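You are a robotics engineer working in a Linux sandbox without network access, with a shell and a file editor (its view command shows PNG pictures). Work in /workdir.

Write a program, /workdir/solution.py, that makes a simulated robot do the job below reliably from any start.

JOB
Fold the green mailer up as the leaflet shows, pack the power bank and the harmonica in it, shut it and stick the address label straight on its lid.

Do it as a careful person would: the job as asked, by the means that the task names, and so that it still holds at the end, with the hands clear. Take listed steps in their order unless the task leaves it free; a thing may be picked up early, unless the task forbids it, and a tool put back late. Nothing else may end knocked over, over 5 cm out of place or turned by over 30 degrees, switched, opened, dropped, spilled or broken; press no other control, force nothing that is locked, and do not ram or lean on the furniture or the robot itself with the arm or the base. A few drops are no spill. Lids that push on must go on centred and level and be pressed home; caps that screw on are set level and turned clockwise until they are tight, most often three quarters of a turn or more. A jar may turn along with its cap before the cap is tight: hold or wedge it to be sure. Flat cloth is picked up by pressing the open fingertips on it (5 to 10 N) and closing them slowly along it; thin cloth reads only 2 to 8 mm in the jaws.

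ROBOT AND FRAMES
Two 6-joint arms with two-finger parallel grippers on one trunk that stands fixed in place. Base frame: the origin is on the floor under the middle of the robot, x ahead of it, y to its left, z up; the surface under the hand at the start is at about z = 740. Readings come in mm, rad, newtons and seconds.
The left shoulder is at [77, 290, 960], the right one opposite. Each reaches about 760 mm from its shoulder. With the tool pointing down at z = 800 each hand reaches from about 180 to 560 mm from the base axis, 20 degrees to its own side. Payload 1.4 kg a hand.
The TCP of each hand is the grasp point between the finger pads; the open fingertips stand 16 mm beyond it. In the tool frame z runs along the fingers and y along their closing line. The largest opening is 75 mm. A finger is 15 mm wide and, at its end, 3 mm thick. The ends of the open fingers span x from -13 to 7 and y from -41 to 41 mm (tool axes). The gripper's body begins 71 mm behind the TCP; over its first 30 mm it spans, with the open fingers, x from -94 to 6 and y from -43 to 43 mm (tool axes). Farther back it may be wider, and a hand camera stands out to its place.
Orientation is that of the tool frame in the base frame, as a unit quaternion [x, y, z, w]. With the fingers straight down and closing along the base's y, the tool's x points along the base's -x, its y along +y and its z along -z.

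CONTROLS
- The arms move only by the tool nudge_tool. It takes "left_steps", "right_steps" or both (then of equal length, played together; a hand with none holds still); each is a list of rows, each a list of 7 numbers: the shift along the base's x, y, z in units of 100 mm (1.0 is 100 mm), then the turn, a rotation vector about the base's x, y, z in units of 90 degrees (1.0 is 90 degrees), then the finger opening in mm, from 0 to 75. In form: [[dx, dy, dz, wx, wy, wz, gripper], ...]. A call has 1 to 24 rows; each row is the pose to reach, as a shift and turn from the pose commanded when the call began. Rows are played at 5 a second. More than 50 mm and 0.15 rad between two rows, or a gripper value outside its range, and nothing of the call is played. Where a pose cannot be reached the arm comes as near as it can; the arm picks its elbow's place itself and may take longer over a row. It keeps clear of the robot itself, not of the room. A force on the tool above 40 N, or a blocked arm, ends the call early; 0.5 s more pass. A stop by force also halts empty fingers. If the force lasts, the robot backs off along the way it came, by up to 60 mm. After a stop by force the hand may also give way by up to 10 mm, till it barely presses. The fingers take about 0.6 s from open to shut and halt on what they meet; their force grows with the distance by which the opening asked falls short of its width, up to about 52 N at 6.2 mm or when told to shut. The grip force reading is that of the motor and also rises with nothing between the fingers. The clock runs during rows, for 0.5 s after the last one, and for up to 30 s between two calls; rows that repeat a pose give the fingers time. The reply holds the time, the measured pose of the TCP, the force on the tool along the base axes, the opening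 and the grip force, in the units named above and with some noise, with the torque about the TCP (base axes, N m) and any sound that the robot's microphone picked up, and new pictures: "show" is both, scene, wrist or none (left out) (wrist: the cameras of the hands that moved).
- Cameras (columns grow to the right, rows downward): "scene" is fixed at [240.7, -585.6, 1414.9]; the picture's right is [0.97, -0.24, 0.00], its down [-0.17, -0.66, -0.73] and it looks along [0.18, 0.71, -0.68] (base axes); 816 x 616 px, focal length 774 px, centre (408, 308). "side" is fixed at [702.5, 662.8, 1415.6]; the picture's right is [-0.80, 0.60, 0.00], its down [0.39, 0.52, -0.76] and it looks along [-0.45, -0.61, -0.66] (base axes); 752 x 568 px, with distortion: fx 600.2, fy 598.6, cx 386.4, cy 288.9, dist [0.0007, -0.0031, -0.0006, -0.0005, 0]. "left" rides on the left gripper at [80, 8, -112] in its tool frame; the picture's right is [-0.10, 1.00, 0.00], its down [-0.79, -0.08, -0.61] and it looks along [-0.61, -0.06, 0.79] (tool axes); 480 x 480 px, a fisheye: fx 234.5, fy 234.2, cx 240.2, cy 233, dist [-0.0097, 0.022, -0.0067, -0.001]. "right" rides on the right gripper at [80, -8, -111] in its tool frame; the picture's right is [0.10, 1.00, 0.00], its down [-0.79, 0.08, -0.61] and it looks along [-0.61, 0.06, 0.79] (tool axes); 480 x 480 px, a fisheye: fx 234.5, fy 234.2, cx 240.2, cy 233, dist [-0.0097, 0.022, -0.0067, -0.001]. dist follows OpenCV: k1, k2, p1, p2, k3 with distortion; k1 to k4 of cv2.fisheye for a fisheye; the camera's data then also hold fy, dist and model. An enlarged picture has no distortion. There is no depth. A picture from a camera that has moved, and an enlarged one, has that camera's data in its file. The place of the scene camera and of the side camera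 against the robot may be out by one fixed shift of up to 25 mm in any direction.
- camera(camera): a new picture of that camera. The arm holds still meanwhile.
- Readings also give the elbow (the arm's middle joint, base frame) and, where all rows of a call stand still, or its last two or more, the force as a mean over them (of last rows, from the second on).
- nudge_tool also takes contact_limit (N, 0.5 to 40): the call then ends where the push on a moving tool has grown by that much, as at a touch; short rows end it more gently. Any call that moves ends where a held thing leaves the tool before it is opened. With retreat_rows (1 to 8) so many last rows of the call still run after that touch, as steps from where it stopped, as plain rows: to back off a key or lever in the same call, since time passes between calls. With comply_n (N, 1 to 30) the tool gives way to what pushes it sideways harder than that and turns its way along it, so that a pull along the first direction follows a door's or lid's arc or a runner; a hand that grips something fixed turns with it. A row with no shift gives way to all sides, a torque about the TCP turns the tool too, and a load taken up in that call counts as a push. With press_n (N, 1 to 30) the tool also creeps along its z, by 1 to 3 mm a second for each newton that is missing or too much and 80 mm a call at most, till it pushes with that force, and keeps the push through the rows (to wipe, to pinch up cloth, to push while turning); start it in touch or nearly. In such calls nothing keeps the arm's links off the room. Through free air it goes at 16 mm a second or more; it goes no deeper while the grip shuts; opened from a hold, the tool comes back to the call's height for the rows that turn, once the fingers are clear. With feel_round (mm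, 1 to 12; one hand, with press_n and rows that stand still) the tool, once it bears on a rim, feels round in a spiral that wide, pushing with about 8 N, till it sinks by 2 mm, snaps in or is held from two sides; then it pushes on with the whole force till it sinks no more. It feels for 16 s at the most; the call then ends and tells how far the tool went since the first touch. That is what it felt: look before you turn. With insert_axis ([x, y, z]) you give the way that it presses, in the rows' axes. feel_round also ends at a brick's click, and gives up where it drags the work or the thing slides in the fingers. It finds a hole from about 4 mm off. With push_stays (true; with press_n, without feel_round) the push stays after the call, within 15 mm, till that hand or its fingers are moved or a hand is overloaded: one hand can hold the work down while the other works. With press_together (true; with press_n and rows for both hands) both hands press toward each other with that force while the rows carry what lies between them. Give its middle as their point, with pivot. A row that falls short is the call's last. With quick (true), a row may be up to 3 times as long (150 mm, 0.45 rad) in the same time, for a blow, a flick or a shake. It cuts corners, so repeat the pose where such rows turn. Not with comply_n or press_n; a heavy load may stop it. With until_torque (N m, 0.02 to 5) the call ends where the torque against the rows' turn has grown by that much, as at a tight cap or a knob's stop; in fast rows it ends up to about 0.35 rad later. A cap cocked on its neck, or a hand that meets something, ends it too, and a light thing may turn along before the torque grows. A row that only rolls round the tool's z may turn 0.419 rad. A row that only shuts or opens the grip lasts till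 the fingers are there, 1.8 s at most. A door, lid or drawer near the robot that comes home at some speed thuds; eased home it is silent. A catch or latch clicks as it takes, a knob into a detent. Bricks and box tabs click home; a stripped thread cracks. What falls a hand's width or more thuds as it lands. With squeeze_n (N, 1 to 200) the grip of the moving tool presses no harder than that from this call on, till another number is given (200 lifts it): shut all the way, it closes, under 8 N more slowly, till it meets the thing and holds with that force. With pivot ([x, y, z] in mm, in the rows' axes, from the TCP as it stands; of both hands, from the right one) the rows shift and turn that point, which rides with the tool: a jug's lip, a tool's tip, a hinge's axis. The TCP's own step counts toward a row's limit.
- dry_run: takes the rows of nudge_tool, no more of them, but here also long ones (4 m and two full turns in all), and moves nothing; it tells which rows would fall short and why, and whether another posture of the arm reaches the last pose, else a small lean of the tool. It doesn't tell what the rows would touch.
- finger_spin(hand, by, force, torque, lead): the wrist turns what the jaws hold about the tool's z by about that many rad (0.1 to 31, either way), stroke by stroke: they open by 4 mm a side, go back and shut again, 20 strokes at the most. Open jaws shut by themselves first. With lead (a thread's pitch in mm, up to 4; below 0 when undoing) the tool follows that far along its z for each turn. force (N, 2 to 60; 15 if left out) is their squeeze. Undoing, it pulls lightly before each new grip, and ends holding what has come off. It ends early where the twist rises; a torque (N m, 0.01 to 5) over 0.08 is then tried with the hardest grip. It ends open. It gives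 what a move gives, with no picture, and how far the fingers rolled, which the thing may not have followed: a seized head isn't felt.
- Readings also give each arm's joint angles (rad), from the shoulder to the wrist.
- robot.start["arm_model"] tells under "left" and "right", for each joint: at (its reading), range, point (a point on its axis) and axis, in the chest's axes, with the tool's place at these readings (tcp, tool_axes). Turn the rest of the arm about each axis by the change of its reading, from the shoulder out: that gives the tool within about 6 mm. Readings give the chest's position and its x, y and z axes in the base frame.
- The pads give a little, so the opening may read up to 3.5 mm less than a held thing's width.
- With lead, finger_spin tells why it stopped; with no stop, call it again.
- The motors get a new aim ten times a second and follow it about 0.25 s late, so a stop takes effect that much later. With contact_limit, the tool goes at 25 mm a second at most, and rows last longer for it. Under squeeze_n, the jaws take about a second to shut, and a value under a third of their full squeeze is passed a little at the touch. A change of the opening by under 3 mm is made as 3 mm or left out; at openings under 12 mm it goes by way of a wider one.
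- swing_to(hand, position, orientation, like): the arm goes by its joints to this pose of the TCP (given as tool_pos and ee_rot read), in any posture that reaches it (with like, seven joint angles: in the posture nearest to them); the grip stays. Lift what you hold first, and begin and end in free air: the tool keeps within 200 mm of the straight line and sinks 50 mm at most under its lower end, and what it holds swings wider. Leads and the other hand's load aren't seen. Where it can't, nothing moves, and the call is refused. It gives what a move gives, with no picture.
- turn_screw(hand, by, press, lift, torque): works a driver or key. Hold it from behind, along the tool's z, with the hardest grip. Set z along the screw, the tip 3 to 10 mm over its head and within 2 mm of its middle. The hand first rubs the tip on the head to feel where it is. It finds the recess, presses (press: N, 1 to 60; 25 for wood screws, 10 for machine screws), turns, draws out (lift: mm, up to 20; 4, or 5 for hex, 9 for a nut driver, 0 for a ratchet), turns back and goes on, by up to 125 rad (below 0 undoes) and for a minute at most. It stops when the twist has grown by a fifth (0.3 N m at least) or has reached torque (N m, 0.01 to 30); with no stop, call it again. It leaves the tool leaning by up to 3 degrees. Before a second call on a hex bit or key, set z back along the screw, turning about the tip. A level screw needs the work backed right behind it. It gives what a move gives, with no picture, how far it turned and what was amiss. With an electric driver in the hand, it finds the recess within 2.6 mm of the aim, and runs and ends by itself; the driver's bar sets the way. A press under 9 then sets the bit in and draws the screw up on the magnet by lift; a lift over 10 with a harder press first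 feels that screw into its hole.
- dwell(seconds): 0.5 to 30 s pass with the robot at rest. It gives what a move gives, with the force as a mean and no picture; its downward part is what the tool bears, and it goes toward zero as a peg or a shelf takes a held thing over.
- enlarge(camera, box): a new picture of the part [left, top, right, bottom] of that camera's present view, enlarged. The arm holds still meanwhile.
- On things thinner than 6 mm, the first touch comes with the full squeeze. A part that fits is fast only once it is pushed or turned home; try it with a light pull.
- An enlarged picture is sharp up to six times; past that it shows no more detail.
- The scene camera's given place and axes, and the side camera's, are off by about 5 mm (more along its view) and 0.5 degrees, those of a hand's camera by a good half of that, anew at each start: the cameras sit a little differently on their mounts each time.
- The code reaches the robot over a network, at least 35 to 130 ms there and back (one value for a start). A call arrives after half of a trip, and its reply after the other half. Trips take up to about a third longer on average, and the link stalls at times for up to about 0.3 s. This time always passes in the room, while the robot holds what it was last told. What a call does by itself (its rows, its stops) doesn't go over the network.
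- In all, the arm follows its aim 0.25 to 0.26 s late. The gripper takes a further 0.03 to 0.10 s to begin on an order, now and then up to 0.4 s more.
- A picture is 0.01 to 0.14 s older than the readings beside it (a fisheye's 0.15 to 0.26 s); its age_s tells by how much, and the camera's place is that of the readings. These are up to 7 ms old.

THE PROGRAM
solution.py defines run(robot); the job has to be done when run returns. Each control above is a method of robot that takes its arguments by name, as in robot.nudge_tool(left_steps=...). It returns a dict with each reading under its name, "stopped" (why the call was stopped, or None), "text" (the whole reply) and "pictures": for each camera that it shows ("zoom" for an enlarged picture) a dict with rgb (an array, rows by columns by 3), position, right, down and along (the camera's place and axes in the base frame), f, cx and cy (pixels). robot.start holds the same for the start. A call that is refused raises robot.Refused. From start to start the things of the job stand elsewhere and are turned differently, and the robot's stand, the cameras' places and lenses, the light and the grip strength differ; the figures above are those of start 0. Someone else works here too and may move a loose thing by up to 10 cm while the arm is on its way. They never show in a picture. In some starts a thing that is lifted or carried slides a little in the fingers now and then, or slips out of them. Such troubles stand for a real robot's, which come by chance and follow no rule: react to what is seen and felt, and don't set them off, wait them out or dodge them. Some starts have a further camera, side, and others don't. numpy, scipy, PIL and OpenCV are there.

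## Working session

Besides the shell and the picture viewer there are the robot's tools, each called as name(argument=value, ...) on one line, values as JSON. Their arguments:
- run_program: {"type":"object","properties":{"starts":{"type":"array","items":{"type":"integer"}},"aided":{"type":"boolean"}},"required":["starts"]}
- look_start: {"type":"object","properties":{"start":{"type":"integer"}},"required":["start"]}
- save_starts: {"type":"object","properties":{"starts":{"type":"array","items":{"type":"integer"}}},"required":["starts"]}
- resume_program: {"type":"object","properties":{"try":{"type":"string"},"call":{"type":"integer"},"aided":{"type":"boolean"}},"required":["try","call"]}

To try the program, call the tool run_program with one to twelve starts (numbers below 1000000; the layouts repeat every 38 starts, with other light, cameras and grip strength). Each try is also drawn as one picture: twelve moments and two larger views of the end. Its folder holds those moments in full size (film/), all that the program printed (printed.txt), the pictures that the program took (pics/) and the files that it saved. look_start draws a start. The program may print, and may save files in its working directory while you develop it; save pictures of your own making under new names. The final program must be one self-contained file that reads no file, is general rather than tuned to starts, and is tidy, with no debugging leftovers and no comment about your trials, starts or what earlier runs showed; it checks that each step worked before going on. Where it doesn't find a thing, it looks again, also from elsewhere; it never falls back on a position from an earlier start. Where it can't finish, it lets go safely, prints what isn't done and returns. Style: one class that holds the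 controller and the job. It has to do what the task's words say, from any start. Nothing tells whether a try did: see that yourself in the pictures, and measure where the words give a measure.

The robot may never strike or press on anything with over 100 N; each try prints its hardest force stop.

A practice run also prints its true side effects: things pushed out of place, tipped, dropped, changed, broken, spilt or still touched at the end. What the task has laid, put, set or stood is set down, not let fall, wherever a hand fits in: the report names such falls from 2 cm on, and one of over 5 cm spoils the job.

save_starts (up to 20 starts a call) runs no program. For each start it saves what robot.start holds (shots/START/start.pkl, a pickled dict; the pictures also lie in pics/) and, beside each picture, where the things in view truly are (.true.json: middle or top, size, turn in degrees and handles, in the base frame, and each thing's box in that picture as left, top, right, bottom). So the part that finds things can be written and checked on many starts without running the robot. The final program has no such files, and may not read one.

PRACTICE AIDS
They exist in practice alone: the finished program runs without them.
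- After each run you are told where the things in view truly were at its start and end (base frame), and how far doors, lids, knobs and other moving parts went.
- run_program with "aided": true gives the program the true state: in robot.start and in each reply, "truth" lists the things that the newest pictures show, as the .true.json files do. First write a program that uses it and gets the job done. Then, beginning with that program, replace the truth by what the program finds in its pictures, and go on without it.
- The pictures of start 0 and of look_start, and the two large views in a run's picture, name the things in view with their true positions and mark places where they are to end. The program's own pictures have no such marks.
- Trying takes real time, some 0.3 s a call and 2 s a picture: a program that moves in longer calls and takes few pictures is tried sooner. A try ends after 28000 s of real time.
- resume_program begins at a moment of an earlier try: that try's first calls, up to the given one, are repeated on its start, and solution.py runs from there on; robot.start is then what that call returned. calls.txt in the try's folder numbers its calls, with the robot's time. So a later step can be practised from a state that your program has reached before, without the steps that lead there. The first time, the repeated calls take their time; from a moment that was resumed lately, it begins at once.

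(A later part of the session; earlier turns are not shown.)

```bash
cd /workdir; sed -n 60,126p solution.py; sed -n 975,1135p solution.py
```

```text
             (-142, 142, 60, 200, 120)],
    "lid": [(-105, 105, -60, 60, 0), (-280, 280, -75, 70, 62), (-142, 142, 60, 200, 120)],
}


def mirrored(points):
    return [(-x, y) for x, y in points[::-1]]


def blank_panels():
    """The flat blank: name -> (parent, point on the hinge, hinge axis, outline, numbers of the cut edges)."""
    notch = [(5, -108.7), (8.7, -112.5), (10, -117.8), (99.9, -117.8), (99.9, -58.9)]
    tuck = [(88, 231.2), (88, 266), (84.3, 275.7), (78, 282.6), (67, 286.3)]
    panels = {
        "base": (None, (0, 0), (1, 0), [(103.3, -58.9), (103.3, 58.9), (-103.3, 58.9), (-103.3, -58.9)], []),
        "front": ("base", (0, -58.9), (-1, 0), mirrored(notch) + [(0, -107.5)] + notch, [1, 8]),
        "back": ("base", (0, 58.9), (1, 0), [(99.9, 58.9), (99.9, 116.7), (-99.9, 116.7), (-99.9, 58.9)], []),
        "lid": ("back", (0, 116.7), (1, 0), [(92.1, 116.7), (92.1, 231.2), (-92.1, 231.2), (-92.1, 116.7)], []),
        "tuck": ("lid", (0, 231.2), (1, 0), tuck + mirrored(tuck), range(9)),
    }
    ear = [(99.9, 62.7), (153, 62.7), (156.2, 66), (156.2, 99.7), (132, 113.6), (99.9, 116.1)]
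    wing = [(92.1, 120), (101, 122.7), (112.6, 129.8), (123.2, 140), (133.4, 154.2), (142.1, 170.5),
            (142.1, 209.8), (92.1, 227.8)]
    sides = {
        "front ear": ("front", 99.9, [(x, -y) for x, y in ear[::-1]], range(5)),
        "back ear": ("back", 99.9, ear, range(5)),
        "outer": ("base", 103.3, [(103.3, -61), (161.2, -61), (161.2, 61), (103.3, 61)], [0, 2]),
        "top": ("outer", 161.2, [(161.2, -57.3), (168.1, -57), (168.1, 57), (161.2, 57.3)], []),
        "inner": ("top", 168.1, [(168.1, -57), (226.1, -53.7), (226.1, 53.7), (168.1, 57)], range(3)),
        "wing": ("lid", 92.1, wing, range(7)),
    }
    for side, sign in (("right", 1), ("left", -1)):
        for name, (parent, x, outline, cut) in sides.items():
            parent = f"{side} {parent}" if parent in sides else parent
            if sign < 0:
                outline, cut = mirrored(outline), [len(outline) - 2 - k for k in cut]
            panels[f"{side} {name}"] = (parent, (sign * x, 0), (0, -sign), outline, cut)
    return {name: (parent, np.array([*point, 0.0]), np.array([*axis, 0.0]), np.array(outline, float), list(cut))
            for name, (parent, point, axis, outline, cut) in panels.items()}


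def prism(outline, cut):
    """The planes (normal, offset) that bound a panel, and which of them are cut edges."""
    sides = np.roll(outline, -1, 0) - outline
    planes = np.c_[sides[:, 1], -sides[:, 0], np.zeros(len(sides))]
    planes = np.c_[planes, (planes[:, :2] * outline).sum(1)]
    outer = (planes[:, :2] @ outline.T).max(1) < planes[:, 3] + 1e-6
    return (np.vstack([planes[outer], (0, 0, 1, CARD / 2), (0, 0, -1, CARD / 2)]),
            np.r_[np.isin(np.arange(len(sides)), cut)[outer], False, False])


def branch(name):
    """A panel and all that hang on it."""
    return [name] + [below for child, panel in PANELS.items() if panel[0] == name for below in branch(child)]


PANELS = blank_panels()
PRISMS = {name: prism(*panel[3:]) for name, panel in PANELS.items()}
NAMES = list(PANELS)
BLANK = [panel[3] for panel in PANELS.values()]
ARM_AT = {"left": slice(0, 28), "right": slice(28, 56)}
BOX_AT = slice(56, 59)
FOLD_AT = {name: 58 + k for k, name in enumerate(NAMES) if k}
STATES = 58 + len(NAMES)


class Unfinished(Exception):
            place, rise = np.r_[laid(step[:2], place), place[2] + step[2]], rise + step[3]
        glare = 0 if name in ITEMS else 2
        return (place, rise) if (np.sort(abs(found - slopes @ step - glare)[good])[-3:] < [3.6, 7, 8]).all() else None

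    # ---- touching the mailer

    def at(self, hand, point, heading, lean_x=0.0, lean_y=0.0):
        """A fingertip pose given in the mailer's frame as for the right hand, and mirrored for the left."""
        side = SIDE[hand]
        return self.box() @ hold_at(np.multiply(point, [side, 1, 1]), heading if side > 0 else -180 - heading,
                                    side * lean_x, lean_y)

    def toward(self, hand, vector):
        return self.box()[:3, :3] @ np.multiply(vector, [SIDE[hand], 1, 1])

    def local(self, hand, point=None):
        point = self.tip(hand)[:3, 3] if point is None else point
        return apply(inverse(self.box()), point) * [SIDE[hand], 1, 1]

    def folded(self, angles):
        state = self.state.copy()
        for name, angle in angles.items():
            state[FOLD_AT[name]] = angle
        return self.panel_frames(state)

    def creased(self, name, angle):
        self.most[name] = max(self.most[name], angle)
        self.state[FOLD_AT[name]] = rest_after(self.most[name])

    def ready(self, hand, vantage=READY):
        """Takes the hand up and out to its side of the mailer."""
        self.move(hand, self.at(hand, *vantage), opening=0, step=35, rest=3)

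    def press(self, hand, pose, force):
        """Sets the shut fingers down at a pose and bears on it."""
        self.move(hand, frame(UP * 8) @ pose, opening=0, step=15)
        self.settle(hand, 1.5)
        self.play({hand: self.track(hand, [pose], 3, push=-2 * UP)
                   + [(pose, 0, -f * UP) for f in (4, force / 2, force)]}, False)
        self.load[hand] = force

    def ease(self, hand, *poses, step=12):
        """Takes the push off the hand where it is, then goes on through the poses."""
        here = self.goal[hand] = self.tip(hand)
        rows = [(here, self.grip[hand], -self.load[hand] * share * UP) for share in (0.5, 0.15, 0)]
        self.load[hand] = 0
        self.play({hand: rows + self.track(hand, poses, step)}, False)

    def hold(self, hand, point, attitude, force=18, over=75, height=CARD):
        pose = self.at(hand, (*point, height), *attitude)
        self.move(hand, frame(UP * over) @ pose, opening=0)
        self.press(hand, pose, force)

    def let_go(self, hand, over=75):
        self.ease(hand, frame(UP * 15) @ self.tip(hand), frame(UP * over) @ self.goal[hand])
        self.ready(hand)

    def lift(self, hand, edge, y, radius, attitude, angle, radial=6.0):
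        """Raises a flap that lies on the table by the friction of the fingertips on its outer edge."""
        def pose(x, z, t=0):
            return self.at(hand, (x, y, z), *between(t, attitude))

        edge += 2.5
        self.move(hand, pose(edge + 6, 50), opening=0)
        self.move(hand, pose(edge + 6, 10), step=15)
        self.settle(hand, 1.5)
        self.move(hand, pose(edge + 6, 0), step=3, push=-4 * UP, rest=0)
        self.play({hand: [(pose(edge + 4 * (1 - k), 0), 0, self.toward(hand, [-radial * k, 0, -5]))
                          for k in (0.15, 0.3, 0.5, 0.75, 1)]}, False)
        pivot = self.local(hand) - [radius, 0, 0]
        reached, along = 0.0, 1.5
        for _ in range(25):
            rows = []
            for t in np.minimum(reached + np.array([2, 4, 7, 10]), angle + 3):
                c, s = np.cos(t * DEG), np.sin(t * DEG)
                rows.append((pose(pivot[0] + radius * c, pivot[2] + radius * s, t), 0,
                             self.toward(hand, [-radial * c - along * s, 0, along * c - radial * s])))
            self.play({hand: rows}, False, rest=0)
            arm = self.local(hand) - pivot
            before, reached = reached, np.arctan2(arm[2], arm[0]) / DEG
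            if np.hypot(arm[0], arm[2]) < radius - 10 or reached > angle - 3:
                break
            along += 0.7 * np.clip((7 - (reached - before)) / 5, -1, 1)
        x, _, z = self.local(hand)
        self.ease(hand, pose(x + 14, z + 3, reached), pose(x + 30, z + 15, reached), step=7)
        return reached

    def finger_pose(self, hand, point, attitude, opening, roll=0.0):
        """The hand's pose that puts the end of its lower finger's pad at a point."""
        pose = self.at(hand, point, *attitude)
        pose[:3, :3] = turn(self.box()[:3, 0] * roll * DEG) @ pose[:3, :3]
        return pose @ frame([0, opening / 2 * np.sign(pose[2, 1]), 0])

    def drive(self, hand, row, values, push, most, chunk=4, within=2):
        """Follows rows (pose, opening, way, side push), pushing along the way as hard as it takes to keep up."""
        parts = np.array_split(values, max(1, len(values) // chunk))
        for part in parts:
            rows = [row(value) for value in part]
            for _ in range(5):
                self.play({hand: [(pose, opening, way * push + side) for pose, opening, way, side in rows]},
                          False, rest=0)
                behind = (rows[-1][0][:3, 3] - self.tip(hand)[:3, 3]) @ rows[-1][2]
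                if push >= most or behind < within and part is parts[-1]:
                    break
                push, rows = np.clip(push + 0.18 * behind, 0, most), rows[-1:]
                if behind < 6 and part is not parts[-1]:
                    break
        return push, behind

    def release(self, hand, row, values, push):
        """Goes back along such rows, easing the push off."""
        shares = np.clip(np.linspace(0.8, -0.3, len(values)), 0, 1)
        self.play({hand: [(pose, opening, (way * push + side) * share)
                          for (pose, opening, way, side), share in zip(map(row, values), shares)]}, False, rest=0)

    def sweep(self, hand, name, on, path, last, push, most, clear, enter=None, leave=None, wait=0):
        """Folds a crease to an angle by pushing on the outside of a panel, and lets it spring back."""
        _, point, axis, _, _ = PANELS[name]

        def row(angle, beside=None, back=0.0):
            frames = self.folded({name: angle})
            x, y, off, *attitude = between(angle, path)
            place = apply(frames[on], [(beside or x) * SIDE[hand], y, -off])
            way = np.cross(frames[name][:3, :3] @ axis, place - apply(frames[name], point))
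            pose = self.at(hand, self.local(hand, place), *attitude) @ frame([0, 0, -back])
            pose[2, 3] = max(pose[2, 3], TABLE + 5)
            return pose, 0, unit(way), 0

        first = self.fold(name) - clear
        self.move(hand, frame(UP * 70) @ row(first, enter, 10)[0], opening=0)
        self.move(hand, row(first, enter)[0], row(first)[0], step=10, free=False, rest=0)
        push, _ = self.drive(hand, row, np.linspace(first, last, int((last - first) / 4))[1:], push, most)
        if wait:
            self.call("dwell", seconds=wait)
        self.creased(name, last - 3)
        first = self.fold(name) - clear
        self.release(hand, row, np.linspace(last, first, 12), push)
        self.move(hand, row(first, leave)[0], row(first, leave, 60)[0], step=15, free=False)

    # ---- finding things

    def above(self, hand, x, y, z, heading, lean_x=0.0, lean_y=0.0):
        """A fingertip pose given in the base frame as for the left hand, and mirrored for the right."""
        side = -SIDE[hand]
        return hold_at((x, side * y, z), side * heading, lean_x, side * lean_y)

    def park(self, hand):
        self.move(hand, self.above(hand, 290, 340, 950, 180), step=40, rest=3)

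    def upright(self, hand, point, outward=0.0):
        """The pose in which a hand most easily points down at a place."""
        out = np.subtract(point[:2], self.model[hand]["point"][0, :2])
        lean = -unit(out) * np.interp(np.linalg.norm(out), [340, 620], [0, 30])
        off = point[:2] - np.clip(point[:2], (PLATFORM[0] - PLATFORM[1])[:2], (PLATFORM[0] + PLATFORM[1])[:2])
        lean += unit(off) * np.interp(np.linalg.norm(off), [61, 156], [24, 0]) + [0, -SIDE[hand] * outward]
        return hold_at(point, 180 + 0.5 * np.arctan2(out[1], out[0]) / DEG, *lean)

    def loosen(self, shift, angle, folds=()):
        """Lets the estimate allow for the mailer's having moved, and for its folds' having changed."""
        self.spread[BOX_AT, BOX_AT] += np.diag([shift, shift, angle]) ** 2
        for name, change in dict(folds).items():
```

```bash
cd /workdir; sed -n 1630,1830p solution.py; sed -n 2066,2242p solution.py
```

```text
        name = f"{hand} {wall} ear"
        enter = 175 if wall == "back" and self.fold(name) < 25 else None
        self.sweep(hand, name, name, paths[wall], 165, 0.5, 2.5, 15, enter)

    def riding(self, name, pose, nominal, actual):
        """Carries a pose along with a panel from one set of fold angles to another."""
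        return self.folded(actual)[name] @ inverse(self.folded(nominal)[name]) @ pose

    def front_grip(self, hand, angle=90.0):
        pose = self.at(hand, (62, -58.9, 42), 0, 38) if self.boxed else self.at(hand, (60, -58.9, 36), 0, 23)
        return self.riding("front", pose, {"front": 90}, {"front": angle})

    def take(self, hand, pose, opening=36, thickest=8):
        """Takes a panel between the fingers, and tells whether they hold it."""
        self.move(hand, frame(UP * 30) @ pose @ frame([0, 0, -45]), opening=opening)
        self.move(hand, pose @ frame([0, 0, -40]), step=15)
        self.settle(hand, 2)
        self.move(hand, pose, step=10)
        self.play({hand: [(pose, opening * share, None) for share in (0.7, 0.45, 0.2, 0, 0, 0)]}, False)
        return 1 < self.reply[f"{hand}_opening"] < thickest

    def drop(self, hand):
        """Opens the fingers where they are and draws them back."""
        self.ease(hand)
        self.move(hand, self.goal[hand], opening=np.clip(self.reply[f"{hand}_opening"] + 12, 30, 75), rest=2,
                  free=False, squeeze_n=200)
        self.move(hand, self.goal[hand] @ frame([0, 0, -60]), step=12)

    def take_front(self, hand):
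        """Takes the front wall between the fingers and sets it upright."""
        if not self.take(hand, self.front_grip(hand, self.fold("front"))):
            raise Unfinished("the front wall is not between the fingers")
        self.state[FOLD_AT["front"]] = 89
        self.set_down(hand)

    def set_down(self, hand, force=14):
        grip = self.front_grip(hand, 89)
        self.play({hand: self.track(hand, [grip], 6) + [(grip, 0, -force * share * UP) for share in (0.3, 0.6, 1)]},
                  False)
        self.load[hand] = force

    def raise_back(self, hand):
        """Sets the back wall upright by one of its ears."""
        name = f"{hand} back ear"

        def pose(wall, ear):
            return self.riding(name, self.at(hand, (99.9, 22, 28), -90, 0, -47), {"back": 90, name: 90},
                               {"back": wall, name: ear})

        self.take(hand, pose(self.fold("back"), self.fold(name)))
        self.move(hand, *[pose(angle, 88) for angle in np.linspace(self.fold("back"), 92, 4)], step=5, push=-3 * UP)
        self.move(hand, pose(87, 88), step=5, free=False)
        self.drop(hand)
        self.state[FOLD_AT["back"]] = rest_after(self.most["back"])

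    def straighten_wing(self, hand):
        """Bends a wing back into the plane of the lid, which leans forward meanwhile to keep the wrist in its range."""
        names, grip = ("back", "lid", f"{hand} wing"), self.at(hand, (121, 58.9, 126), 0, 38, 0)

        def pose(angles):
            return self.riding(names[2], grip, dict(zip(names, (90, 0, 0))), dict(zip(names, angles)))

        start = [self.fold(name) for name in names]
        if self.take(hand, pose(start)):
            self.move(hand, *map(pose, np.linspace(start, (90, 9, -18), 4)), step=8, free=False)
            self.move(hand, pose((max(start[0], 80), 0, -4)), step=8, free=False)
            self.state[FOLD_AT[names[2]]] = 0
        self.drop(hand)

    def side_row(self, hand, total, back=0.0):
        """The row for a side whose three folds add up to the given angle: one finger rolls it, the other backs it."""
        names = [f"{hand} {part}" for part in ("outer", "top", "inner")]
        path = [(8, 208, -22, 5, -90, 42, -8), (45, 210, -16, 5, -90, 38, -10), (90, 210, -8, 5, -90, 22, -15),
                (150, 210, -6, 3, -90, 0, -22), (180, 210, -6, 1.5, -90, 0, -24)]
        frames = self.folded({name: np.clip(total - 90 * k, -90 * (k == 0), 90) for k, name in enumerate(names)})
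        x, y, off, *attitude = between(total, path)
        x, y, z = self.local(hand, apply(frames[names[2]], [x * SIDE[hand], y, -off]))
        opening = np.clip(np.interp(total, [200, 220], [118, 105]) - x, 0, 72)
        pose = self.at(hand, (x, y, max(z, 6)), *attitude)
        pose = pose @ frame([0, opening / 2 * np.sign(pose[:3, 1] @ self.toward(hand, [1, 0, 0])), -back])
        way = frames[names[2]][:3, 2] if total < 180 else -UP
        return pose, opening, way, self.toward(hand, [np.interp(total, [170, 200], [0, -1.5]), 0, 0])

    def carry(self, place, height):
        """Lifts the mailer by its front wall and takes it to a place."""
        hand = self.holder[0]
        self.ease(hand, frame(UP * height) @ self.front_grip(hand, 89), step=8)
        self.state[BOX_AT] = place
        self.move(hand, frame(UP * height) @ self.front_grip(hand, 89), step=10, free=False)

    def start_side(self, hand):
        """Sets the mailer down with a side flap on the free hand's fingers, and raises that flap."""
        other, row = OTHER[hand], functools.partial(self.side_row, hand)
        self.home = self.sites[hand]
        self.carry(self.home, 40)
        under = row(0)[0]
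        outside = frame(self.toward(hand, [30, 0, 0])) @ under
        self.move(hand, frame(UP * 60) @ outside, opening=0)
        self.move(hand, outside, step=12)
        self.settle(hand, 2)
        self.move(hand, under, step=10)
        self.set_down(other)
        self.follow(other)
        push, _ = self.drive(hand, row, np.arange(6, 71, 4), 1.0, 6)
        self.creased(f"{hand} outer", 58)
        self.release(hand, row, np.arange(62, 16, -9), push)
        self.move(hand, row(16, 50)[0], frame(UP * 70) @ row(16, 50)[0], step=15, free=False)

    def rolled(self, hand):
        """Tells whether a side is rolled in: its outer wall stays upright only then."""
        return self.fold(f"{hand} outer") > 75

    def roll_side(self, hand):
        """Rolls a raised side over the ears and latches it."""
        row, first = functools.partial(self.side_row, hand), max(self.fold(f"{hand} outer") - 12, 8)
        parts = [FOLD_AT[f"{hand} {part}"] for part in ("outer", "top", "inner")]
        if not self.rolled(hand):
            self.move(hand, frame(UP * 70) @ row(first, 50)[0], row(first, 50)[0], opening=0)
            self.move(hand, row(first)[0], step=12, rest=0)
            _, behind = self.drive(hand, row, np.arange(first, 262, 5), 1.0, 6)
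            if behind > 22:
                self.ease(hand, frame(UP * 40) @ self.tip(hand))
                self.state[parts] = 48, 50, 10
                return
        else:
            self.move(hand, self.at(hand, (100, -6, 100), -90, 0, -24), opening=40)
            self.move(hand, self.at(hand, (100, -6, 40), -90, 0, -24), step=10)
        self.state[parts] = 90
        self.latch(hand)

    def latch(self, hand):
        """Pinches a rolled wall and draws the fingers down it till its tabs click."""
        def pose(z):
            return self.at(hand, (100, -6, z), -90, 0, -24)

        self.clicks = 0
        self.move(hand, pose(25), opening=14, push=-UP)
        for squeeze in (9, 12, 16):
            self.play({hand: [(pose(25), 0, -UP)] * 5}, False, squeeze_n=200)
            self.play({hand: [(pose(21), 0, -force * UP) for force in (2, 4, 8, 12, 16, 16)]}, False, squeeze_n=squeeze)
            self.load[hand] = 16
            if self.clicks < 2:
                self.play({hand: [(pose(18), 0, -force * UP) for force in (19, 23, 23)]}, False)
                self.load[hand] = 23
            self.ease(hand)
            if self.clicks >= 2:
                break
            self.move(hand, self.goal[hand], pose(25), opening=13, step=5, free=False)
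        self.latched[hand] += 1 + self.clicks
        self.move(hand, self.goal[hand], opening=30, rest=2, free=False, squeeze_n=200)
        self.move(hand, pose(85), step=15, rest=0)
        self.seat(hand)

    def seat(self, hand):
        """Presses the inner edge of a wall's top down with the flat of a finger."""
        def pose(z):
            return self.at(hand, (87, -12, z), -90, 58, -14)

        self.move(hand, pose(85), opening=0)
        self.move(hand, pose(63), step=6, rest=0)
        self.play({hand: [(pose(60), 0, self.toward(hand, [-0.1 * f, 0, -f])) for f in (3, 7, 12, 17, 21, 21)]}, False)
        self.load[hand] = 21
        self.ease(hand, pose(80))

    def follow(self, hand):
        """Takes the mailer's place from the hand that holds its front wall."""
        box = self.tip(hand) @ inverse(self.front_grip(hand, 89)) @ self.box()
        yaw = np.arctan2(box[1, 0], box[0, 0]) / DEG
        pinch = apply(inverse(self.box()), self.front_grip(hand, 89)[:3, 3])
        self.state[BOX_AT] = [*(self.tip(hand)[:3, 3] - turn(yaw * DEG * UP) @ pinch)[:2], yaw]

    def pack(self, name):
        """Lays a thing in the mailer."""
        x, y, heading, lean = PACKING[name]
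        self.put_aside(name, drawn([laid(rectangle(-130, 130, -90, 110), self.state[BOX_AT])]))
        hand, _ = self.fetch(name, [lean])
        pose = self.grasp([*laid(np.array([x, y]), self.state[BOX_AT]),
                           self.state[58] - 90 - SIDE[hand] * (heading + 90)], lean, TABLE + CARD + 1)

        def beside(out, front, up):
            return frame(self.toward(hand, [out - SIDE[hand] * x if out else 0, -front, up])) @ pose

        self.move(hand, frame(UP * 30) @ self.goal[hand], beside(200, 25, 80), step=20, free=False)
        if self.holds(hand, name):
            self.move(hand, beside(130, 25, 80), beside(0, 20, 75), beside(0, 0, 68), step=20, free=False)
        if self.holds(hand, name):
            self.settle(hand, 2)
            if self.lay(hand, name, pose):
                self.places[name] = np.r_[pose[:2, 3], np.arctan2(pose[1, 0], pose[0, 0]) / DEG]
            self.move(hand, beside(0, 10, 75), step=12, rest=0)
        self.move(hand, beside(150, 30, 100))
        self.ready(hand)
        self.carried.pop(hand, None)
        if not self.packed(name):
            self.search(name)

    def packed(self, name):
        return inside(laid(rectangle(-90, 90, -55, 55), self.state[BOX_AT]), self.places[name][:2])

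    def fold_tuck(self, hand):
        """Turns the tuck flap over between the fingers while the lid leans back to make room for the wrist."""
    # ---- the job

    def see(self):
        """Looks at the mailer with each free hand, and again from elsewhere if it is not as expected."""
        hands, expected, views = [hand for hand in HANDS if hand != self.holder[0]], self.state.copy(), []
        vantage = self.ready
        for _ in range(3):
            for hand in hands:
                vantage(hand)
            views, self.state = views[-len(hands):] + [self.look(hand) for hand in hands], expected.copy()
            if self.fit_mailer(views, self.seen, len(hands) < 2) < 0.5:
                vantage, self.state = self.ready if vantage == self.park else self.park, expected.copy()
            elif vantage == self.ready and len(views) == len(hands) and abs(self.state - expected).max() > 18:
                vantage = functools.partial(self.ready, vantage=NEARER)
            else:
                self.seen = self.state.copy()
                for hand in hands if vantage != self.ready else ():
                    self.ready(hand)
                return
        raise Unfinished("the mailer is lost from sight")

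    def steady(self, hand=None, how=None):
        """Has a hand pin the mailer down or hold its front wall, or neither."""
        before = self.holder
        if (hand, how) == before and not (how == "front" and self.reply[f"{hand}_opening"] < 1):
            return
        self.holder = None, None
        if before[1] == "front":
            self.drop(before[0])
        elif before[0]:
            self.let_go(before[0], 85)
        if before[0]:
            self.see()
        if how == "front":
            self.take_front(hand)
        elif hand:
            self.hold(hand, *PINS[how], 24 if how == "flap" else 20, over=80)
        self.holder = hand, how
        if hand:
            self.see()

    def bring_home(self, hand, slack=32):
        """Carries the mailer by its front wall to where the present stage is done, if it is too far from there."""
        if self.home is not None and np.linalg.norm((self.home - self.state[BOX_AT]) * [1, 1, 4]) > slack:
            self.steady(hand, "front")
            self.carry(self.home, 8)
            self.set_down(hand)
            self.follow(hand)
            self.see()

    def put_back(self, hand):
        """Returns the thing in the hand, if any, to where it was taken."""
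        if hand in self.carried:
            name, pose = self.carried.pop(hand)
            rise = self.goal[hand][2, 3] - pose[2, 3] + 40 * self.boxed
            self.move(hand, frame(UP * 40 * self.boxed) @ self.goal[hand], frame(UP * rise) @ pose, step=15, free=False)
            self.lay(hand, name, pose)

    def back_off(self):
        """Lets go and takes both hands away."""
        self.holder = None, None
        for hand in HANDS:
            for action in (self.put_back, self.drop,
                           lambda hand: self.move(hand, frame(UP * 40) @ self.goal[hand]), self.park):
                with contextlib.suppress(Unfinished):
                    action(hand)

    def attempt(self, what, done, action, *arguments, holder=(None, None)):
        """Does a step, and does it again if a look shows that it didn't work."""
        slack = 32
        for again in range(3):
            if done():
                break
            if again:
                print(f"Trying again to {what}.")
            try:
                self.bring_home(holder[0] or "left", slack)
                self.steady(*holder)
                action(*arguments)
            except Unfinished as trouble:
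                print(f"Backing off: {trouble}.")
                self.back_off()
                slack = 12
            self.see()
        if not done():
            raise Unfinished(f"could not {what}")

    def beyond(self, name, angle):
        return lambda: self.fold(name) > angle

    def fold_walls(self):
        hand = self.first
        self.see()
        self.attempt("lift the back wall", self.beyond("back", 8), self.start_back, hand,
                     holder=(OTHER[hand], "middle"))
        self.attempt("raise the back wall", self.beyond("back", 30), self.sweep_back, hand, 97,
                     holder=(OTHER[hand], "middle"))
        self.attempt("raise the front wall", self.beyond("front", 35), self.start_front, "right", self.sites["walls"])
        self.home = self.sites["walls"]
        self.attempt("crease the front wall", self.beyond("front", 76), self.crease_front, "right",
                     holder=("left", "base"))
        self.attempt("crease the back wall", self.beyond("back", 70), self.sweep_back, "right", 162, 5,
                     holder=("left", "flap"))
        for hand in HANDS[::-1]:
            self.fold_ears(hand)

    def fold_ears(self, hand):
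        for wall in ("back", "front"):
            self.attempt(f"turn the {hand} {wall} ear in", self.beyond(f"{hand} {wall} ear", 70),
                         self.crease_ear, hand, wall,
                         holder=(OTHER[hand], "front"))

    def fold_sides(self):
        for hand in HANDS:
            holder = OTHER[hand], "front"
            self.steady(*holder)
            self.fold_ears(hand)
            self.attempt(f"flatten the {hand} wing", lambda: self.fold(f"{hand} wing") < 6, self.straighten_wing,
                         hand, holder=holder)
            self.attempt(f"raise the {hand} side", self.beyond(f"{hand} outer", 14), self.start_side, hand,
                         holder=holder)
            self.attempt("set the back wall upright", self.beyond("back", 80), self.raise_back, hand, holder=holder)
            self.attempt(f"latch the {hand} side", lambda: self.rolled(hand) and self.latched[hand] > 1,
                         self.roll_side, hand, holder=holder)
        self.home = self.sites["lid"]
        self.bring_home("left")
        self.steady()
        self.boxed = True

    def pack_things(self):
        for name in ITEMS:
            self.attempt(f"pack the {name}", lambda: self.packed(name), self.pack, name)

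    def close_lid(self):
        for hand in HANDS:
            self.attempt(f"fold the {hand} wing", self.beyond(f"{hand} wing", 76), self.fold_wing, hand,
                         holder=(OTHER[hand], "front"))
        self.attempt("fold the tuck flap", self.beyond("tuck", 48), self.fold_tuck, "right", holder=("left", "front"))
        self.bring_home("left")
        self.home = None
        self.attempt("crease the lid", self.beyond("lid", 20), self.crease_lid, "right")
        self.attempt("shut the lid", self.beyond("lid", 85), self.shut, "right")

    def label_lid(self):
        self.attempt("stick the label on", lambda: self.labelled, self.stick_label, "right")

    def find_room(self):
        for tries_left in (2, 1, 0):
            try:
                self.survey()
                self.plan()
                self.bring()
                self.calibrate()
                return self.bring()
            except Unfinished as trouble:
                if not tries_left:
                    raise
                print(f"Looking over the table again: {trouble}.")
                self.back_off()

    def run(self):
        stages = [("placing the flat mailer", self.find_room), ("folding its front and back", self.fold_walls),
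                  ("folding its sides", self.fold_sides), ("packing", self.pack_things),
                  ("shutting the lid", self.close_lid),
                  ("labelling", self.label_lid)]
        for k, (_, stage) in enumerate(stages):
            try:
                stage()
            except (Unfinished, ValueError) as trouble:
                self.back_off()
                print(f"Stopped: {trouble}. Not done: {', '.join(name for name, _ in stages[k:])}.")
                return
        print("The mailer is folded, packed, shut and labelled.")


def run(robot):
    MailerJob(robot).run()
```

```bash
cd /workdir; ls runs | tail -30; ls runs/079_start306 runs/079_start306/film; cat runs/079_start306/printed.txt; wc -l runs/079_start306/calls.txt; cat dev/m3.py; cat dev/devtools.py; cat dev/build.py; ls runs/072_start158 | head -80
```

```text
075_start224
075_start227
076_start208
076_start246
077_start208
077_start246
078_start229
078_start231
078_start233
078_start238
078_start240
078_start242
078_start244
078_start255
078_start256
078_start260
078_start264
078_start284
079_start304
079_start306
079_start308
079_start312
079_start315
079_start321
079_start323
079_start326
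079_start329
079_start330
079_start334
079_start337
runs/079_start306:
calls.txt
film
film.png
pics
printed.txt
solution.py

runs/079_start306/film:
00_0s.png
01_33s.png
02_68s.png
03_109s.png
04_160s.png
05_207s.png
06_293s.png
07_363s.png
08_505s.png
09_694s.png
10_771s.png
11_878s.png
Trying again to latch the left side.
Trying again to latch the left side.
Stopped: could not latch the left side. Not done: folding its sides, packing, shutting the lid, labelling.
484 runs/079_start306/calls.txt
# whole flow in the mock, from the survey looks of a real run
from c1 import *
import mock
class M(Job):
    play=mock.Mock.play;folded=mock.Mock.folded;at=mock.Mock.at;tip=mock.Mock.tip
    def settle(s,*a):pass
    def see(s):[s.ready(h) for h in HANDS if h!=s.holder[0]]
    def lift(s,*a):Job.lift(s,*a);return a[5]
    def take(s,*a):Job.take(s,*a);return True
    def holds(s,*a):return True
    def look(s,h):return 0
    def find_blank(s,v):return True
    def absorb(s,*a):return 99
    def sight(s,*a):return 0
    def follow(s,h):pass
    def tuck_is_in(s):return True
    def evidence(s,*a):return np.ones(GRID.shape[:2])
    def trace(s,t,h,*a):
        s.clicks=2
        if t in('TROUBLE','free','aside','stroke','route','plan'):print(t,*[np.round(x,1) if not isinstance(x,str) else x for x in a])
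def prepared(run):
    J,V=surveyed(run);J.trace=lambda *a:0
    def se(n):
        J.places[n]=np.array([65.,-614,-162]);J.obstacles['feeder']=(placed(J.places[n])@frame([0,29,30]),np.array([68,78,53.0]))
    J.search=se;J.chart(V);del J.trace,J.search,J.read_tool
    J.__dict__.update(most=dict.fromkeys(NAMES,0.0),load=dict.fromkeys(HANDS,0.0),rise=0.0,holder=(None,None),carried={},boxed=False,home=None,latched=dict.fromkeys(HANDS,0),labelled=False)
    J.__class__=M;J.reply={"left_opening":3,"right_opening":3,"left_grip_force":0,"right_grip_force":0,"t":0};J.seen={};J.poses={};J.survey=lambda:0
    class R:
        def dwell(s,**k):return {'left_opening':.3,'right_opening':.3}
    J.robot=R()
    for h in HANDS:J.goal[h]=J.above(h,290,340,950,180);J.joints[h]=J.motors_for(h,J.goal[h],J.joints[h])[0]
    return J
if __name__=='__main__':
    J=prepared(sys.argv[1])
    if len(sys.argv)>2:
        J.spot=lambda *a:print('look from',J.goal['right'][:3,3].round(),J.goal['left'][:3,3].round()) or len(a)>2;J.search('label')
    J.run()
import pickle,numpy as np,os,glob
np.set_printoptions(suppress=True,linewidth=200,precision=1,floatmode='fixed')
def truth(reply): return {t['name']:t for t in reply.get('truth',[])}
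class Counter:
    def __init__(s,robot,n=0): s._r=robot;s.n=n;s.Refused=robot.Refused;s.start=robot.start;s.last=robot.start
    def __getattr__(s,name):
        f=getattr(s._r,name)
        def g(**k):
            r=f(**k);s.n+=1;s.last=r;return r
        return g
def dev(J,n=0): J.robot=Counter(J.robot,n)
def checkpoint(J,name):
    d={k:v for k,v in J.__dict__.items() if k!='robot' and not callable(v)}
    pickle.dump((J.robot.n,d),open(f'ck_{name}.pkl','wb'));print('checkpoint',name,'call',J.robot.n)
def restore(cls,robot,path):
    n,d=pickle.load(open(path,'rb'));J=cls.__new__(cls);J.__dict__.update(d);J.robot=Counter(robot,n);return J
SHORT={'front wall':'front','back wall':'back','tuck flap':'tuck'}
def folds(reply):
    out={}
    for t in reply.get('truth',[]):
        if 'now' in t:
            n=t['name'][13:];n=SHORT.get(n,n).replace(' wall top',' top').replace(' wall','').replace('lid wing','wing');out[n]=t['now']
    T={t['name'][13:]:t for t in reply.get('truth',[])}
    yaw=YAW[0]=T['']['yaw'] if '' in T and T[''].get('tilt',0)<3 else YAW[0]
    ey=np.array([-np.sin(np.radians(yaw)),np.cos(np.radians(yaw)),0])
    def ang(n,sy):
        for side,sg in(('left',1),('right',-1)):
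            t=T.get(side+' '+n)
            if t:
                a=np.array(t['axis'])*sg;v=np.degrees(np.arctan2(a[2]*sy,a@ey));return v+360 if v<-90 else v
    for n,k,sy in(('back ear','back',1),('front ear','front',-1)):
        if k not in out and ang(n,sy) is not None:out[k]=float(round(ang(n,sy),1))
    if 'lid' not in out and 'back' in out and ang('lid wing',1) is not None:out['lid']=float(round(ang('lid wing',1)-out['back'],1))
    return out
YAW=[-90]
def show(J,tag=''):
    r=J.robot.last;T=truth(r);b=T.get('green mailer',{})
    print(tag,f"#{J.robot.n}",b.get('centre'),b.get('yaw'),b.get('tilt'),{k.replace('right ','R').replace('left ','L'):v for k,v in folds(r).items() if abs(v)>0.5 and not(abs(v-90)<5.5 and k not in('lid','tuck') and 'wing' not in k)})
def snap(J,cam='side',size=330,at=(0,20,30)):
    from core import project,apply
    c=J.fixed[cam];P=apply(J.box(),at)-c['position']
    loc=np.array([P@c['right'],P@c['down'],P@c['along']]);u=project({k:v for k,v in c.items() if k!='model'},loc);w=size/2*c['f']/loc[2]
    H,W=c['shape']
    b=[int(max(0,u[0]-w*1.32)),int(max(0,u[1]-w)),int(min(W,u[0]+w*1.32)),int(min(H,u[1]+w))]
    return J.robot.enlarge(camera=cam,box=b)
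def fixed(J,start):
    st=pickle.load(open(f'/workdir/shots/{start}/start.pkl','rb'))
    J.fixed={k:{**{a:b for a,b in p.items() if a!='rgb'},'shape':p['rgb'].shape[:2]} for k,p in st['pictures'].items()}
def where(J,h):
    from core import inverse
    t=inverse(J.box())@J.tip(h);g=inverse(J.box())@J.goal[h]
    return f"{h[0]} tip {t[:3,3]} goal {g[:3,3]} F {J.box()[:3,:3].T@np.array(J.reply[h+'_contact_force'])}"
def handsnap(J,h,point,size=50):
    from core import project,apply,inverse
    if h not in J.mount:
        v=J.look(h);J.mount[h]=(inverse(J.read_tool(h))@v['read'],v['lens'])
    m,lens=J.mount[h]
    cam=J.camera_pose(dict(hand=h,joints=J.joints[h],way=J.way[h],read=J.read_tool(h)@m),J.state)
    loc=apply(inverse(cam),point);u=project(lens,loc);w=size/2*lens['f']/np.linalg.norm(loc)
    return J.robot.enlarge(camera=h,box=[int(max(0,u[0]-w)),int(max(0,u[1]-w)),int(min(480,u[0]+w)),int(min(480,u[1]+w))])
def F3(J,names):
    f=folds(J.reply);return ' '.join(f"{f.get(n,np.nan):.1f}" for n in names)
def devjob(path):
    import job
    class D(job.Job):
        def trace(s,tag,hand,*a):
            f={k.replace('right ','R').replace('left ','L'):round(v) for k,v in folds(s.reply).items() if abs(v)>0.9 and not(abs(v-90)<5.5 and k not in('lid','tuck') and 'wing' not in k)}
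            b=truth(s.reply).get('green mailer')
            if b:
                d=job.apply(job.inverse(s.box()),b['centre']);d=(round(d[0]),round(d[1]),round(b['yaw']-s.state[58]),round(b['tilt']))
                if max(map(abs,d))>1:f['box']=d
            if tag in s.__dict__.get('shots',()):s.robot.enlarge(camera=hand,box=[90,130,390,430])
            if not tag:
                if s.__dict__.get('quiet'):return
                last=s.__dict__.get('lastf',{});s.lastf=f;f={k:v for k,v in f.items() if last.get(k)!=v}
                print('  ',*[np.round(x,1) for x in a],str(f).replace("'","").replace(' ',''),end=';');return
            print(f'#{s.robot.n}',tag,*[np.round(x,1) if not isinstance(x,str) else x for x in a],'err',s.local(hand)-s.local(hand,s.goal[hand][:3,3]),str(f).replace("'","").replace(' ',''))
        def sync(s,tag=''):
            """aided: take the truth as the estimate"""
            s.reply=dict(s.reply,truth=s.robot.last.get('truth',[]))
            T=truth(s.reply);b=T['green mailer'];old=s.state[56:59].copy()
            A=[];
            fr=s.folded({})
            for n,t in T.items():
                if 'pivot' in t:
                    k=list(folds({'truth':[t]}))[0]
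                    if job.PANELS[k][0]=='base':A.append((job.PANELS[k][1][:2],t['pivot'][:2]))
            yaw=b['yaw']
            for k,v in folds(s.reply).items():s.state[job.FOLD_AT[k]]=v
            if len(A)>=2:
                a=np.array([x for x,_ in A]+[[0,0]]);c=np.array([x for _,x in A]+[b['centre'][:2]]);a-=a.mean(0);c-=c.mean(0)
                y2=np.degrees(np.arctan2((a[:,0]*c[:,1]-a[:,1]*c[:,0]).sum(),(a*c).sum()));yaw=np.clip(y2,yaw-.5,yaw+.5)
            s.state[56:59]=[*b['centre'][:2],yaw];show(s,tag)
    def make(robot):
        J=restore(D,robot,path)
        if not hasattr(J,'most'):J.prepare()
        if not J.__dict__.get('obstacles'):J.obstacles={'feeder':(job.frame([392,-348,778],job.turn([0,0,np.radians(-85)])),np.array([68,78,46.]))}
        return J
    return make

def panel_gaps(frames, name, balls):
    from core import apply,inverse,inside,PANELS,CARD
    local, a = apply(inverse(frames[name]), balls[:, :3]), PANELS[name][3]
    side = np.roll(a, -1, 0) - a
    offset = local[:, None, :2] - a
    share = np.clip((offset * side).sum(2) / (side ** 2).sum(1), 0, 1)
    beside = np.linalg.norm(offset - share[..., None] * side, axis=2).min(1) * ~inside(a, local[:, :2])
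    return np.hypot(beside, np.maximum(abs(local[:, 2]) - CARD / 2, 0)) - balls[:, 3]


"""Merges core.py and job.py into one self-contained file without the traces; usage: build.py [out]"""
import ast,sys,re,builtins
def strip(t):
    L=t.split('\n');drop=set()
    for n in ast.walk(ast.parse(t)):
        if isinstance(n,ast.Expr) and isinstance(n.value,ast.Call) and getattr(n.value.func,'attr','')=='trace':drop|=set(range(n.lineno-1,n.end_lineno))
        if isinstance(n,ast.FunctionDef) and n.name=='trace':drop|=set(range(n.lineno-1,n.end_lineno+1))
    return '\n'.join(l for k,l in enumerate(L) if k not in drop)
c,j=(strip(open(f'/workdir/dev/{n}.py').read()) for n in('core','job'))
head,body=j.split('class Job(MailerJob):\n')
head=head.replace('from core import *\nimport contextlib\n\n','')
k=head.index('\n\ndef ');consts,funcs=head[:k],head[k:]
c=c.replace('import functools\n','import contextlib\nimport functools\n')
c=c.replace('\n\ndef mirrored(','\n'+consts+'\n\ndef mirrored(',1).replace('\n\nclass MailerJob:',funcs+'class MailerJob:',1)
t=c.rstrip('\n')+'\n'+body.rstrip('\n')+'\n\n\ndef run(robot):\n    MailerJob(robot).run()\n'
import wrap
t,stuck=wrap.wrap(t)
for l in stuck:print('stuck',l)
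tree=ast.parse(t)
# unused names
loads={n.id for n in ast.walk(tree) if isinstance(n,ast.Name) and isinstance(n.ctx,ast.Load)};attrs={n.attr for n in ast.walk(tree) if isinstance(n,ast.Attribute) and isinstance(n.ctx,ast.Load)}
for n in tree.body:
    names=[n.name] if isinstance(n,(ast.FunctionDef,ast.ClassDef)) else [x.id for x in ast.walk(n) if isinstance(x,ast.Name) and isinstance(x.ctx,ast.Store)]
    for x in names:
        if x not in loads and x!='run':print('unused global',x)
for f in ast.walk(tree):
    if isinstance(f,ast.ClassDef):
        for m in f.body:
            if isinstance(m,ast.FunctionDef) and m.name not in attrs and m.name!='__init__':print('unused method',m.name)
    if isinstance(f,ast.FunctionDef):
        st={n.id for n in ast.walk(f) if isinstance(n,ast.Name) and isinstance(n.ctx,ast.Store)}|{a.arg for a in f.args.args}|{h.name for h in ast.walk(f) if isinstance(h,ast.ExceptHandler) and h.name}
        ld={n.id for n in ast.walk(f) if isinstance(n,ast.Name) and isinstance(n.ctx,ast.Load)}
        for x in st-ld-{'_','self'}:print('unused local',f.name,x)
    if isinstance(f,ast.Attribute) and isinstance(f.ctx,ast.Store) and f.attr not in attrs:print('unused attribute',f.attr)
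bound={n.id for n in ast.walk(tree) if isinstance(n,ast.Name) and isinstance(n.ctx,ast.Store)}|{n.name for n in ast.walk(tree) if isinstance(n,(ast.FunctionDef,ast.ClassDef,ast.ExceptHandler))}|{n.arg for n in ast.walk(tree) if isinstance(n,ast.arg)}|{(n.asname or n.name) for n in ast.walk(tree) if isinstance(n,ast.alias)}
print('undefined',loads-bound-set(dir(builtins)),'trace' in t,'lines',t.count('\n'),'longest',max(map(len,t.split('\n'))),'over120',sum(len(l)>120 for l in t.split('\n')))
open(sys.argv[1] if len(sys.argv)>1 else '/workdir/dev/final.py','w').write(t)
calls.txt
ck_136.pkl
ck_168.pkl
ck_181.pkl
ck_211.pkl
ck_236.pkl
ck_270.pkl
ck_301.pkl
ck_321.pkl
ck_353.pkl
ck_372.pkl
ck_383.pkl
ck_400.pkl
ck_413.pkl
ck_456.pkl
ck_472.pkl
ck_513.pkl
ck_536.pkl
ck_561.pkl
ck_589.pkl
ck_603.pkl
ck_634.pkl
ck_650.pkl
ck_669.pkl
ck_700.pkl
ck_776.pkl
film
film.png
log.txt
pics
printed.txt
solution.py
v
```

```bash
cd /workdir; sed -n 484,626p solution.py; grep -n "def side_row" -A75 dev/job.py | head -120
```

```text
    def call(self, control, **arguments):
        try:
            return self.note(getattr(self.robot, control)(**arguments))
        except self.robot.Refused as refusal:
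            raise Unfinished(f"the robot refused a move ({refusal})") from None

    def note(self, reply):
        if "left_tool_pos" in reply:
            self.reply = reply
            heard = [line for line in reply.get("text", "").split("\n") if line.startswith("heard")]
            self.clicks += sum(line.count("click") for line in heard)
            for hand in HANDS:
                self.joints[hand] = np.array(reply[f"{hand}_joint angles"])[JOINTS]
        return reply

    def learn_lag(self, hand):
        """Updates how far each joint rests behind its aim, from a move through free air."""
        for j in np.nonzero(abs(self.way[hand]) > 0.99)[0]:
            row = np.array([1, self.way[hand][j]])
            spread = self.lag_spread[hand][j] + np.diag([0.08, 0.04]) ** 2 * FRICTION[j] ** 2
            gain = spread @ row / (row @ spread @ row + (0.15 * FRICTION[j]) ** 2)
            surprise = self.aim[hand][j] - self.joints[hand][j] - row @ self.lag[hand][j]
            self.lag[hand][j] += gain * np.clip(surprise, -FRICTION[j], FRICTION[j])
            self.lag_spread[hand][j] = spread - np.outer(gain, row @ spread)

    def aims(self, hand, track):
        """The motors' aims and ways along a track of (fingertip pose, opening, push), with friction made up for."""
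        q, way, result = self.joints[hand], self.way[hand], []
        limits = self.model[hand]["range"]
        for pose, opening, push in track:
            new, miss = self.motors_for(hand, self.leaned_clear(hand, pose, opening), q)
            if miss > 10:
                raise Unfinished(f"the {hand} hand cannot reach {np.round(pose[:3, 3])}")
            way = np.clip(way + (new - q) / (0.1 * DEG), -1, 1)
            q = new
            aim = q + self.lag[hand][:, 0] + (self.lag[hand][:, 1] + self.state[ARM_AT[hand]][6:12] * DEG) * way
            if push is not None:
                tool, points, axes = self.chain(hand, q)
                levers = np.cross(axes, apply(tool, TIP) - points)
                give = levers @ push / STIFFNESS
                aim = aim + give / max(np.linalg.norm(give @ np.cross(axes, tool[:3, 3] - points)) / 104, 1)
            result.append((np.clip(aim, limits[:, 0] + 0.01, limits[:, 1] - 0.01), way, opening))
        return result

    def play(self, tracks, free=True, rest=1, **options):
        """Plays tracks of equal length for one or both hands."""
        hands = list(tracks)
        planned = {hand: self.aims(hand, tracks[hand]) for hand in hands}
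        rows = self.spaced([dict(zip(hands, row)) for row in zip(*planned.values())])
        rows += rows[-1:] * rest
        for first in range(0, len(rows), 24):
            if not self.send(rows[first:first + 24], options):
                return False
        for hand in hands:
            self.goal[hand] = tracks[hand][-1][0]
            if free:
                self.learn_lag(hand)
        return True

    def spaced(self, rows, longest=42):
        """The rows, with more put in wherever a step would be too long."""
        result, last = [], dict(self.aim)
        for row in rows:
            parts = 1
            for hand in row:
                a, b = self.chain(hand, last[hand])[0], self.chain(hand, row[hand][0])[0]
                parts = max(parts, np.linalg.norm(b[:3, 3] - a[:3, 3]) / longest, angle_between(a, b) / 0.13)
            for share in np.linspace(0, 1, int(np.ceil(parts)) + 1)[1:]:
                result.append({hand: (last[hand] + share * (row[hand][0] - last[hand]), *row[hand][1:])
                               for hand in row})
            last = {hand: row[hand][0] for hand in row}
        return result

    def send(self, rows, options):
        steps = {}
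        for hand in rows[0]:
            start, steps[f"{hand}_steps"] = self.command[hand], []
            for row in rows:
                pose = self.chain(hand, row[hand][0])[0]
                step = np.r_[(pose[:3, 3] - start[:3, 3]) / 100, turn_of(pose[:3, :3] @ start[:3, :3].T) / (np.pi / 2)]
                steps[f"{hand}_steps"].append([*map(float, step), float(row[hand][2])])
        reply = self.call("nudge_tool", **steps, **options)
        for hand in rows[0]:
            self.aim[hand], self.way[hand], self.grip[hand] = rows[-1][hand]
            self.command[hand] = self.chain(hand, self.aim[hand])[0]
        short = [hand for hand in HANDS if reply["stopped"] or f"{hand} hand out of reach" in reply["text"]]
        meant = {hand: (self.aim[hand], self.way[hand], self.grip[hand]) for hand in HANDS}
        for hand in short:
            self.command[hand], self.aim[hand] = self.read_tool(hand), self.joints[hand]
        if "left the tool" in (reply["stopped"] or ""):
            done = min(int(re.search(r"row (\d+)", reply["stopped"])[1]), len(rows) - 1)
            rest = self.spaced([{**meant, **row} for row in rows[done:]], 12)
            return all(self.send(rest[first:first + 24], options) for first in range(0, len(rest), 24))
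        for hand in short:
            self.goal[hand] = self.tip(hand)
        if reply["stopped"]:
            raise Unfinished("a hand met something")
        return not short

    def track(self, hand, poses, step, opening=None, push=None):
        """Even steps through some poses that keep off the shoulder. In a wide turn the joints lead the hand."""
        def rounded(pose, least):
            out = (pose[:3, 3] - shoulder) * [1, 1, 0]
            return frame(unit(out) * max(least - np.linalg.norm(out), 0)) @ pose

        opening, shoulder = self.grip[hand] if opening is None else opening, self.model[hand]["point"][0]
        result, last = [], self.goal[hand]
        for pose in poses:
            stops, least = [pose], min(320, *(np.linalg.norm(end[:2, 3] - shoulder[:2]) for end in (last, pose)))
            if angle_between(last, pose) > 60 * DEG:
                first, _ = self.motors_for(hand, last, self.joints[hand])
                way = self.motors_for(hand, pose, first)[0] - first
                stops[:0] = [frame(blend(last, pose, s)[:3, 3], self.chain(hand, first + s * way)[0][:3, :3])
                             for s in (0.25, 0.5, 0.75)]
            for stop in stops:
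                count = max(np.linalg.norm(stop[:3, 3] - last[:3, 3]) / step,
                            angle_between(last, stop) / min(0.12, step / 100), 1)
                shares = np.linspace(0, 1, int(np.ceil(count)) + 1)[1:]
                result += [(rounded(blend(last, stop, share), least), opening, push) for share in shares]
                last = stop
        return result

    def move(self, hand, *poses, step=25.0, opening=None, push=None, free=True, rest=1, **options):
        return self.play({hand: self.track(hand, poses, step, opening, push)}, free and push is None, rest, **options)

    def settle(self, hand, within=1.0):
        """Corrects what is left of the way to the goal."""
        for _ in range(3):
            if np.linalg.norm(self.tip(hand)[:3, 3] - self.goal[hand][:3, 3]) < within:
                break
            self.move(hand, self.goal[hand])

    def swing(self, hand, tip):
        """Goes to a pose in free air by the joints, which also makes the commanded pose known."""
        q, _ = self.motors_for(hand, tip, self.joints[hand])
        pose = self.chain(hand, q)[0]
        before = self.joints[hand]
        self.call("swing_to", hand=hand, position=pose[:3, 3].tolist(), like=np.insert(q, 2, 0).tolist(),
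                  orientation=Rotation.from_matrix(pose[:3, :3]).as_quat().tolist())
        self.command[hand], self.aim[hand], self.goal[hand] = pose, q, tip
        self.way[hand] = np.clip((self.joints[hand] - before) / (0.1 * DEG), -1, 1)

    # ---- pictures
753:    def side_row(self, hand, total, back=0.0):
754-        """The row for a side whose three folds add up to the given angle: one finger rolls it, the other backs it."""
755-        names = [f"{hand} {part}" for part in ("outer", "top", "inner")]
756-        path = [(8, 208, -22, 5, -90, 42, -8), (45, 210, -16, 5, -90, 38, -10), (90, 210, -8, 5, -90, 22, -15),
757-                (150, 210, -6, 3, -90, 0, -22), (180, 210, -6, 1.5, -90, 0, -24)]
758-        frames = self.folded({name: np.clip(total - 90 * k, -90 * (k == 0), 90) for k, name in enumerate(names)})
759-        x, y, off, *attitude = between(total, path)
760-        x, y, z = self.local(hand, apply(frames[names[2]], [x * SIDE[hand], y, -off]))
761-        opening = np.clip(np.interp(total, [200, 220], [118, 105]) - x, 0, 72)
762-        pose = self.at(hand, (x, y, max(z, 6)), *attitude)
763-        pose = pose @ frame([0, opening / 2 * np.sign(pose[:3, 1] @ self.toward(hand, [1, 0, 0])), -back])
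764-        way = frames[names[2]][:3, 2] if total < 180 else -UP
765-        return pose, opening, way, self.toward(hand, [np.interp(total, [170, 200], [0, -1.5]), 0, 0])
766-
767-    def carry(self, place, height):
768-        """Lifts the mailer by its front wall and takes it to a place."""
769-        hand = self.holder[0]
770-        self.ease(hand, frame(UP * height) @ self.front_grip(hand, 89), step=8)
771-        self.state[BOX_AT] = place
772-        self.move(hand, frame(UP * height) @ self.front_grip(hand, 89), step=10, free=False)
773-        self.trace("box up", hand)
774-
775-    def start_side(self, hand):
776-        """Sets the mailer down with a side flap on the free hand's fingers, and raises that flap."""
777-        other, row = OTHER[hand], functools.partial(self.side_row, hand)
778-        self.home = self.sites[hand]
779-        self.carry(self.home, 40)
780-        under = row(0)[0]
781-        outside = frame(self.toward(hand, [30, 0, 0])) @ under
782-        self.move(hand, frame(UP * 60) @ outside, opening=0)
783-        self.move(hand, outside, step=12)
784-        self.settle(hand, 2)
785-        self.move(hand, under, step=10)
786-        self.trace("under", hand)
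787-        self.set_down(other)
788-        self.follow(other)
789-        self.trace("box down", other)
790-        push, _ = self.drive(hand, row, np.arange(6, 71, 4), 1.0, 6)
791-        self.creased(f"{hand} outer", 58)
792-        self.release(hand, row, np.arange(62, 16, -9), push)
793-        self.move(hand, row(16, 50)[0], frame(UP * 70) @ row(16, 50)[0], step=15, free=False)
794-
795-    def rolled(self, hand):
796-        """Tells whether a side is rolled in: its outer wall stays upright only then."""
797-        return self.fold(f"{hand} outer") > 75
798-
799-    def roll_side(self, hand):
800-        """Rolls a raised side over the ears and latches it."""
801-        row, first = functools.partial(self.side_row, hand), max(self.fold(f"{hand} outer") - 12, 8)
802-        parts = [FOLD_AT[f"{hand} {part}"] for part in ("outer", "top", "inner")]
803-        if not self.rolled(hand):
804-            self.move(hand, frame(UP * 70) @ row(first, 50)[0], row(first, 50)[0], opening=0)
805-            self.move(hand, row(first)[0], step=12, rest=0)
806-            _, behind = self.drive(hand, row, np.arange(first, 262, 5), 1.0, 6)
807-            if behind > 22:
808-                self.ease(hand, frame(UP * 40) @ self.tip(hand))
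809-                self.state[parts] = 48, 50, 10
810-                return
811-        else:
812-            self.move(hand, self.at(hand, (100, -6, 100), -90, 0, -24), opening=40)
813-            self.move(hand, self.at(hand, (100, -6, 40), -90, 0, -24), step=10)
814-        self.trace("rolled", hand)
815-        self.state[parts] = 90
816-        self.latch(hand)
817-
818-    def latch(self, hand):
819-        """Pinches a rolled wall and draws the fingers down it till its tabs click."""
820-        def pose(z):
821-            return self.at(hand, (100, -6, z), -90, 0, -24)
822-
823-        self.clicks = 0
824-        self.move(hand, pose(25), opening=14, push=-UP)
825-        for squeeze in (9, 12, 16):
826-            self.play({hand: [(pose(25), 0, -UP)] * 5}, False, squeeze_n=200)
827-            self.trace("pinched", hand, self.reply[f"{hand}_opening"], self.reply["t"])
828-            self.play({hand: [(pose(21), 0, -force * UP) for force in (2, 4, 8, 12, 16, 16)]}, False, squeeze_n=squeeze)
```

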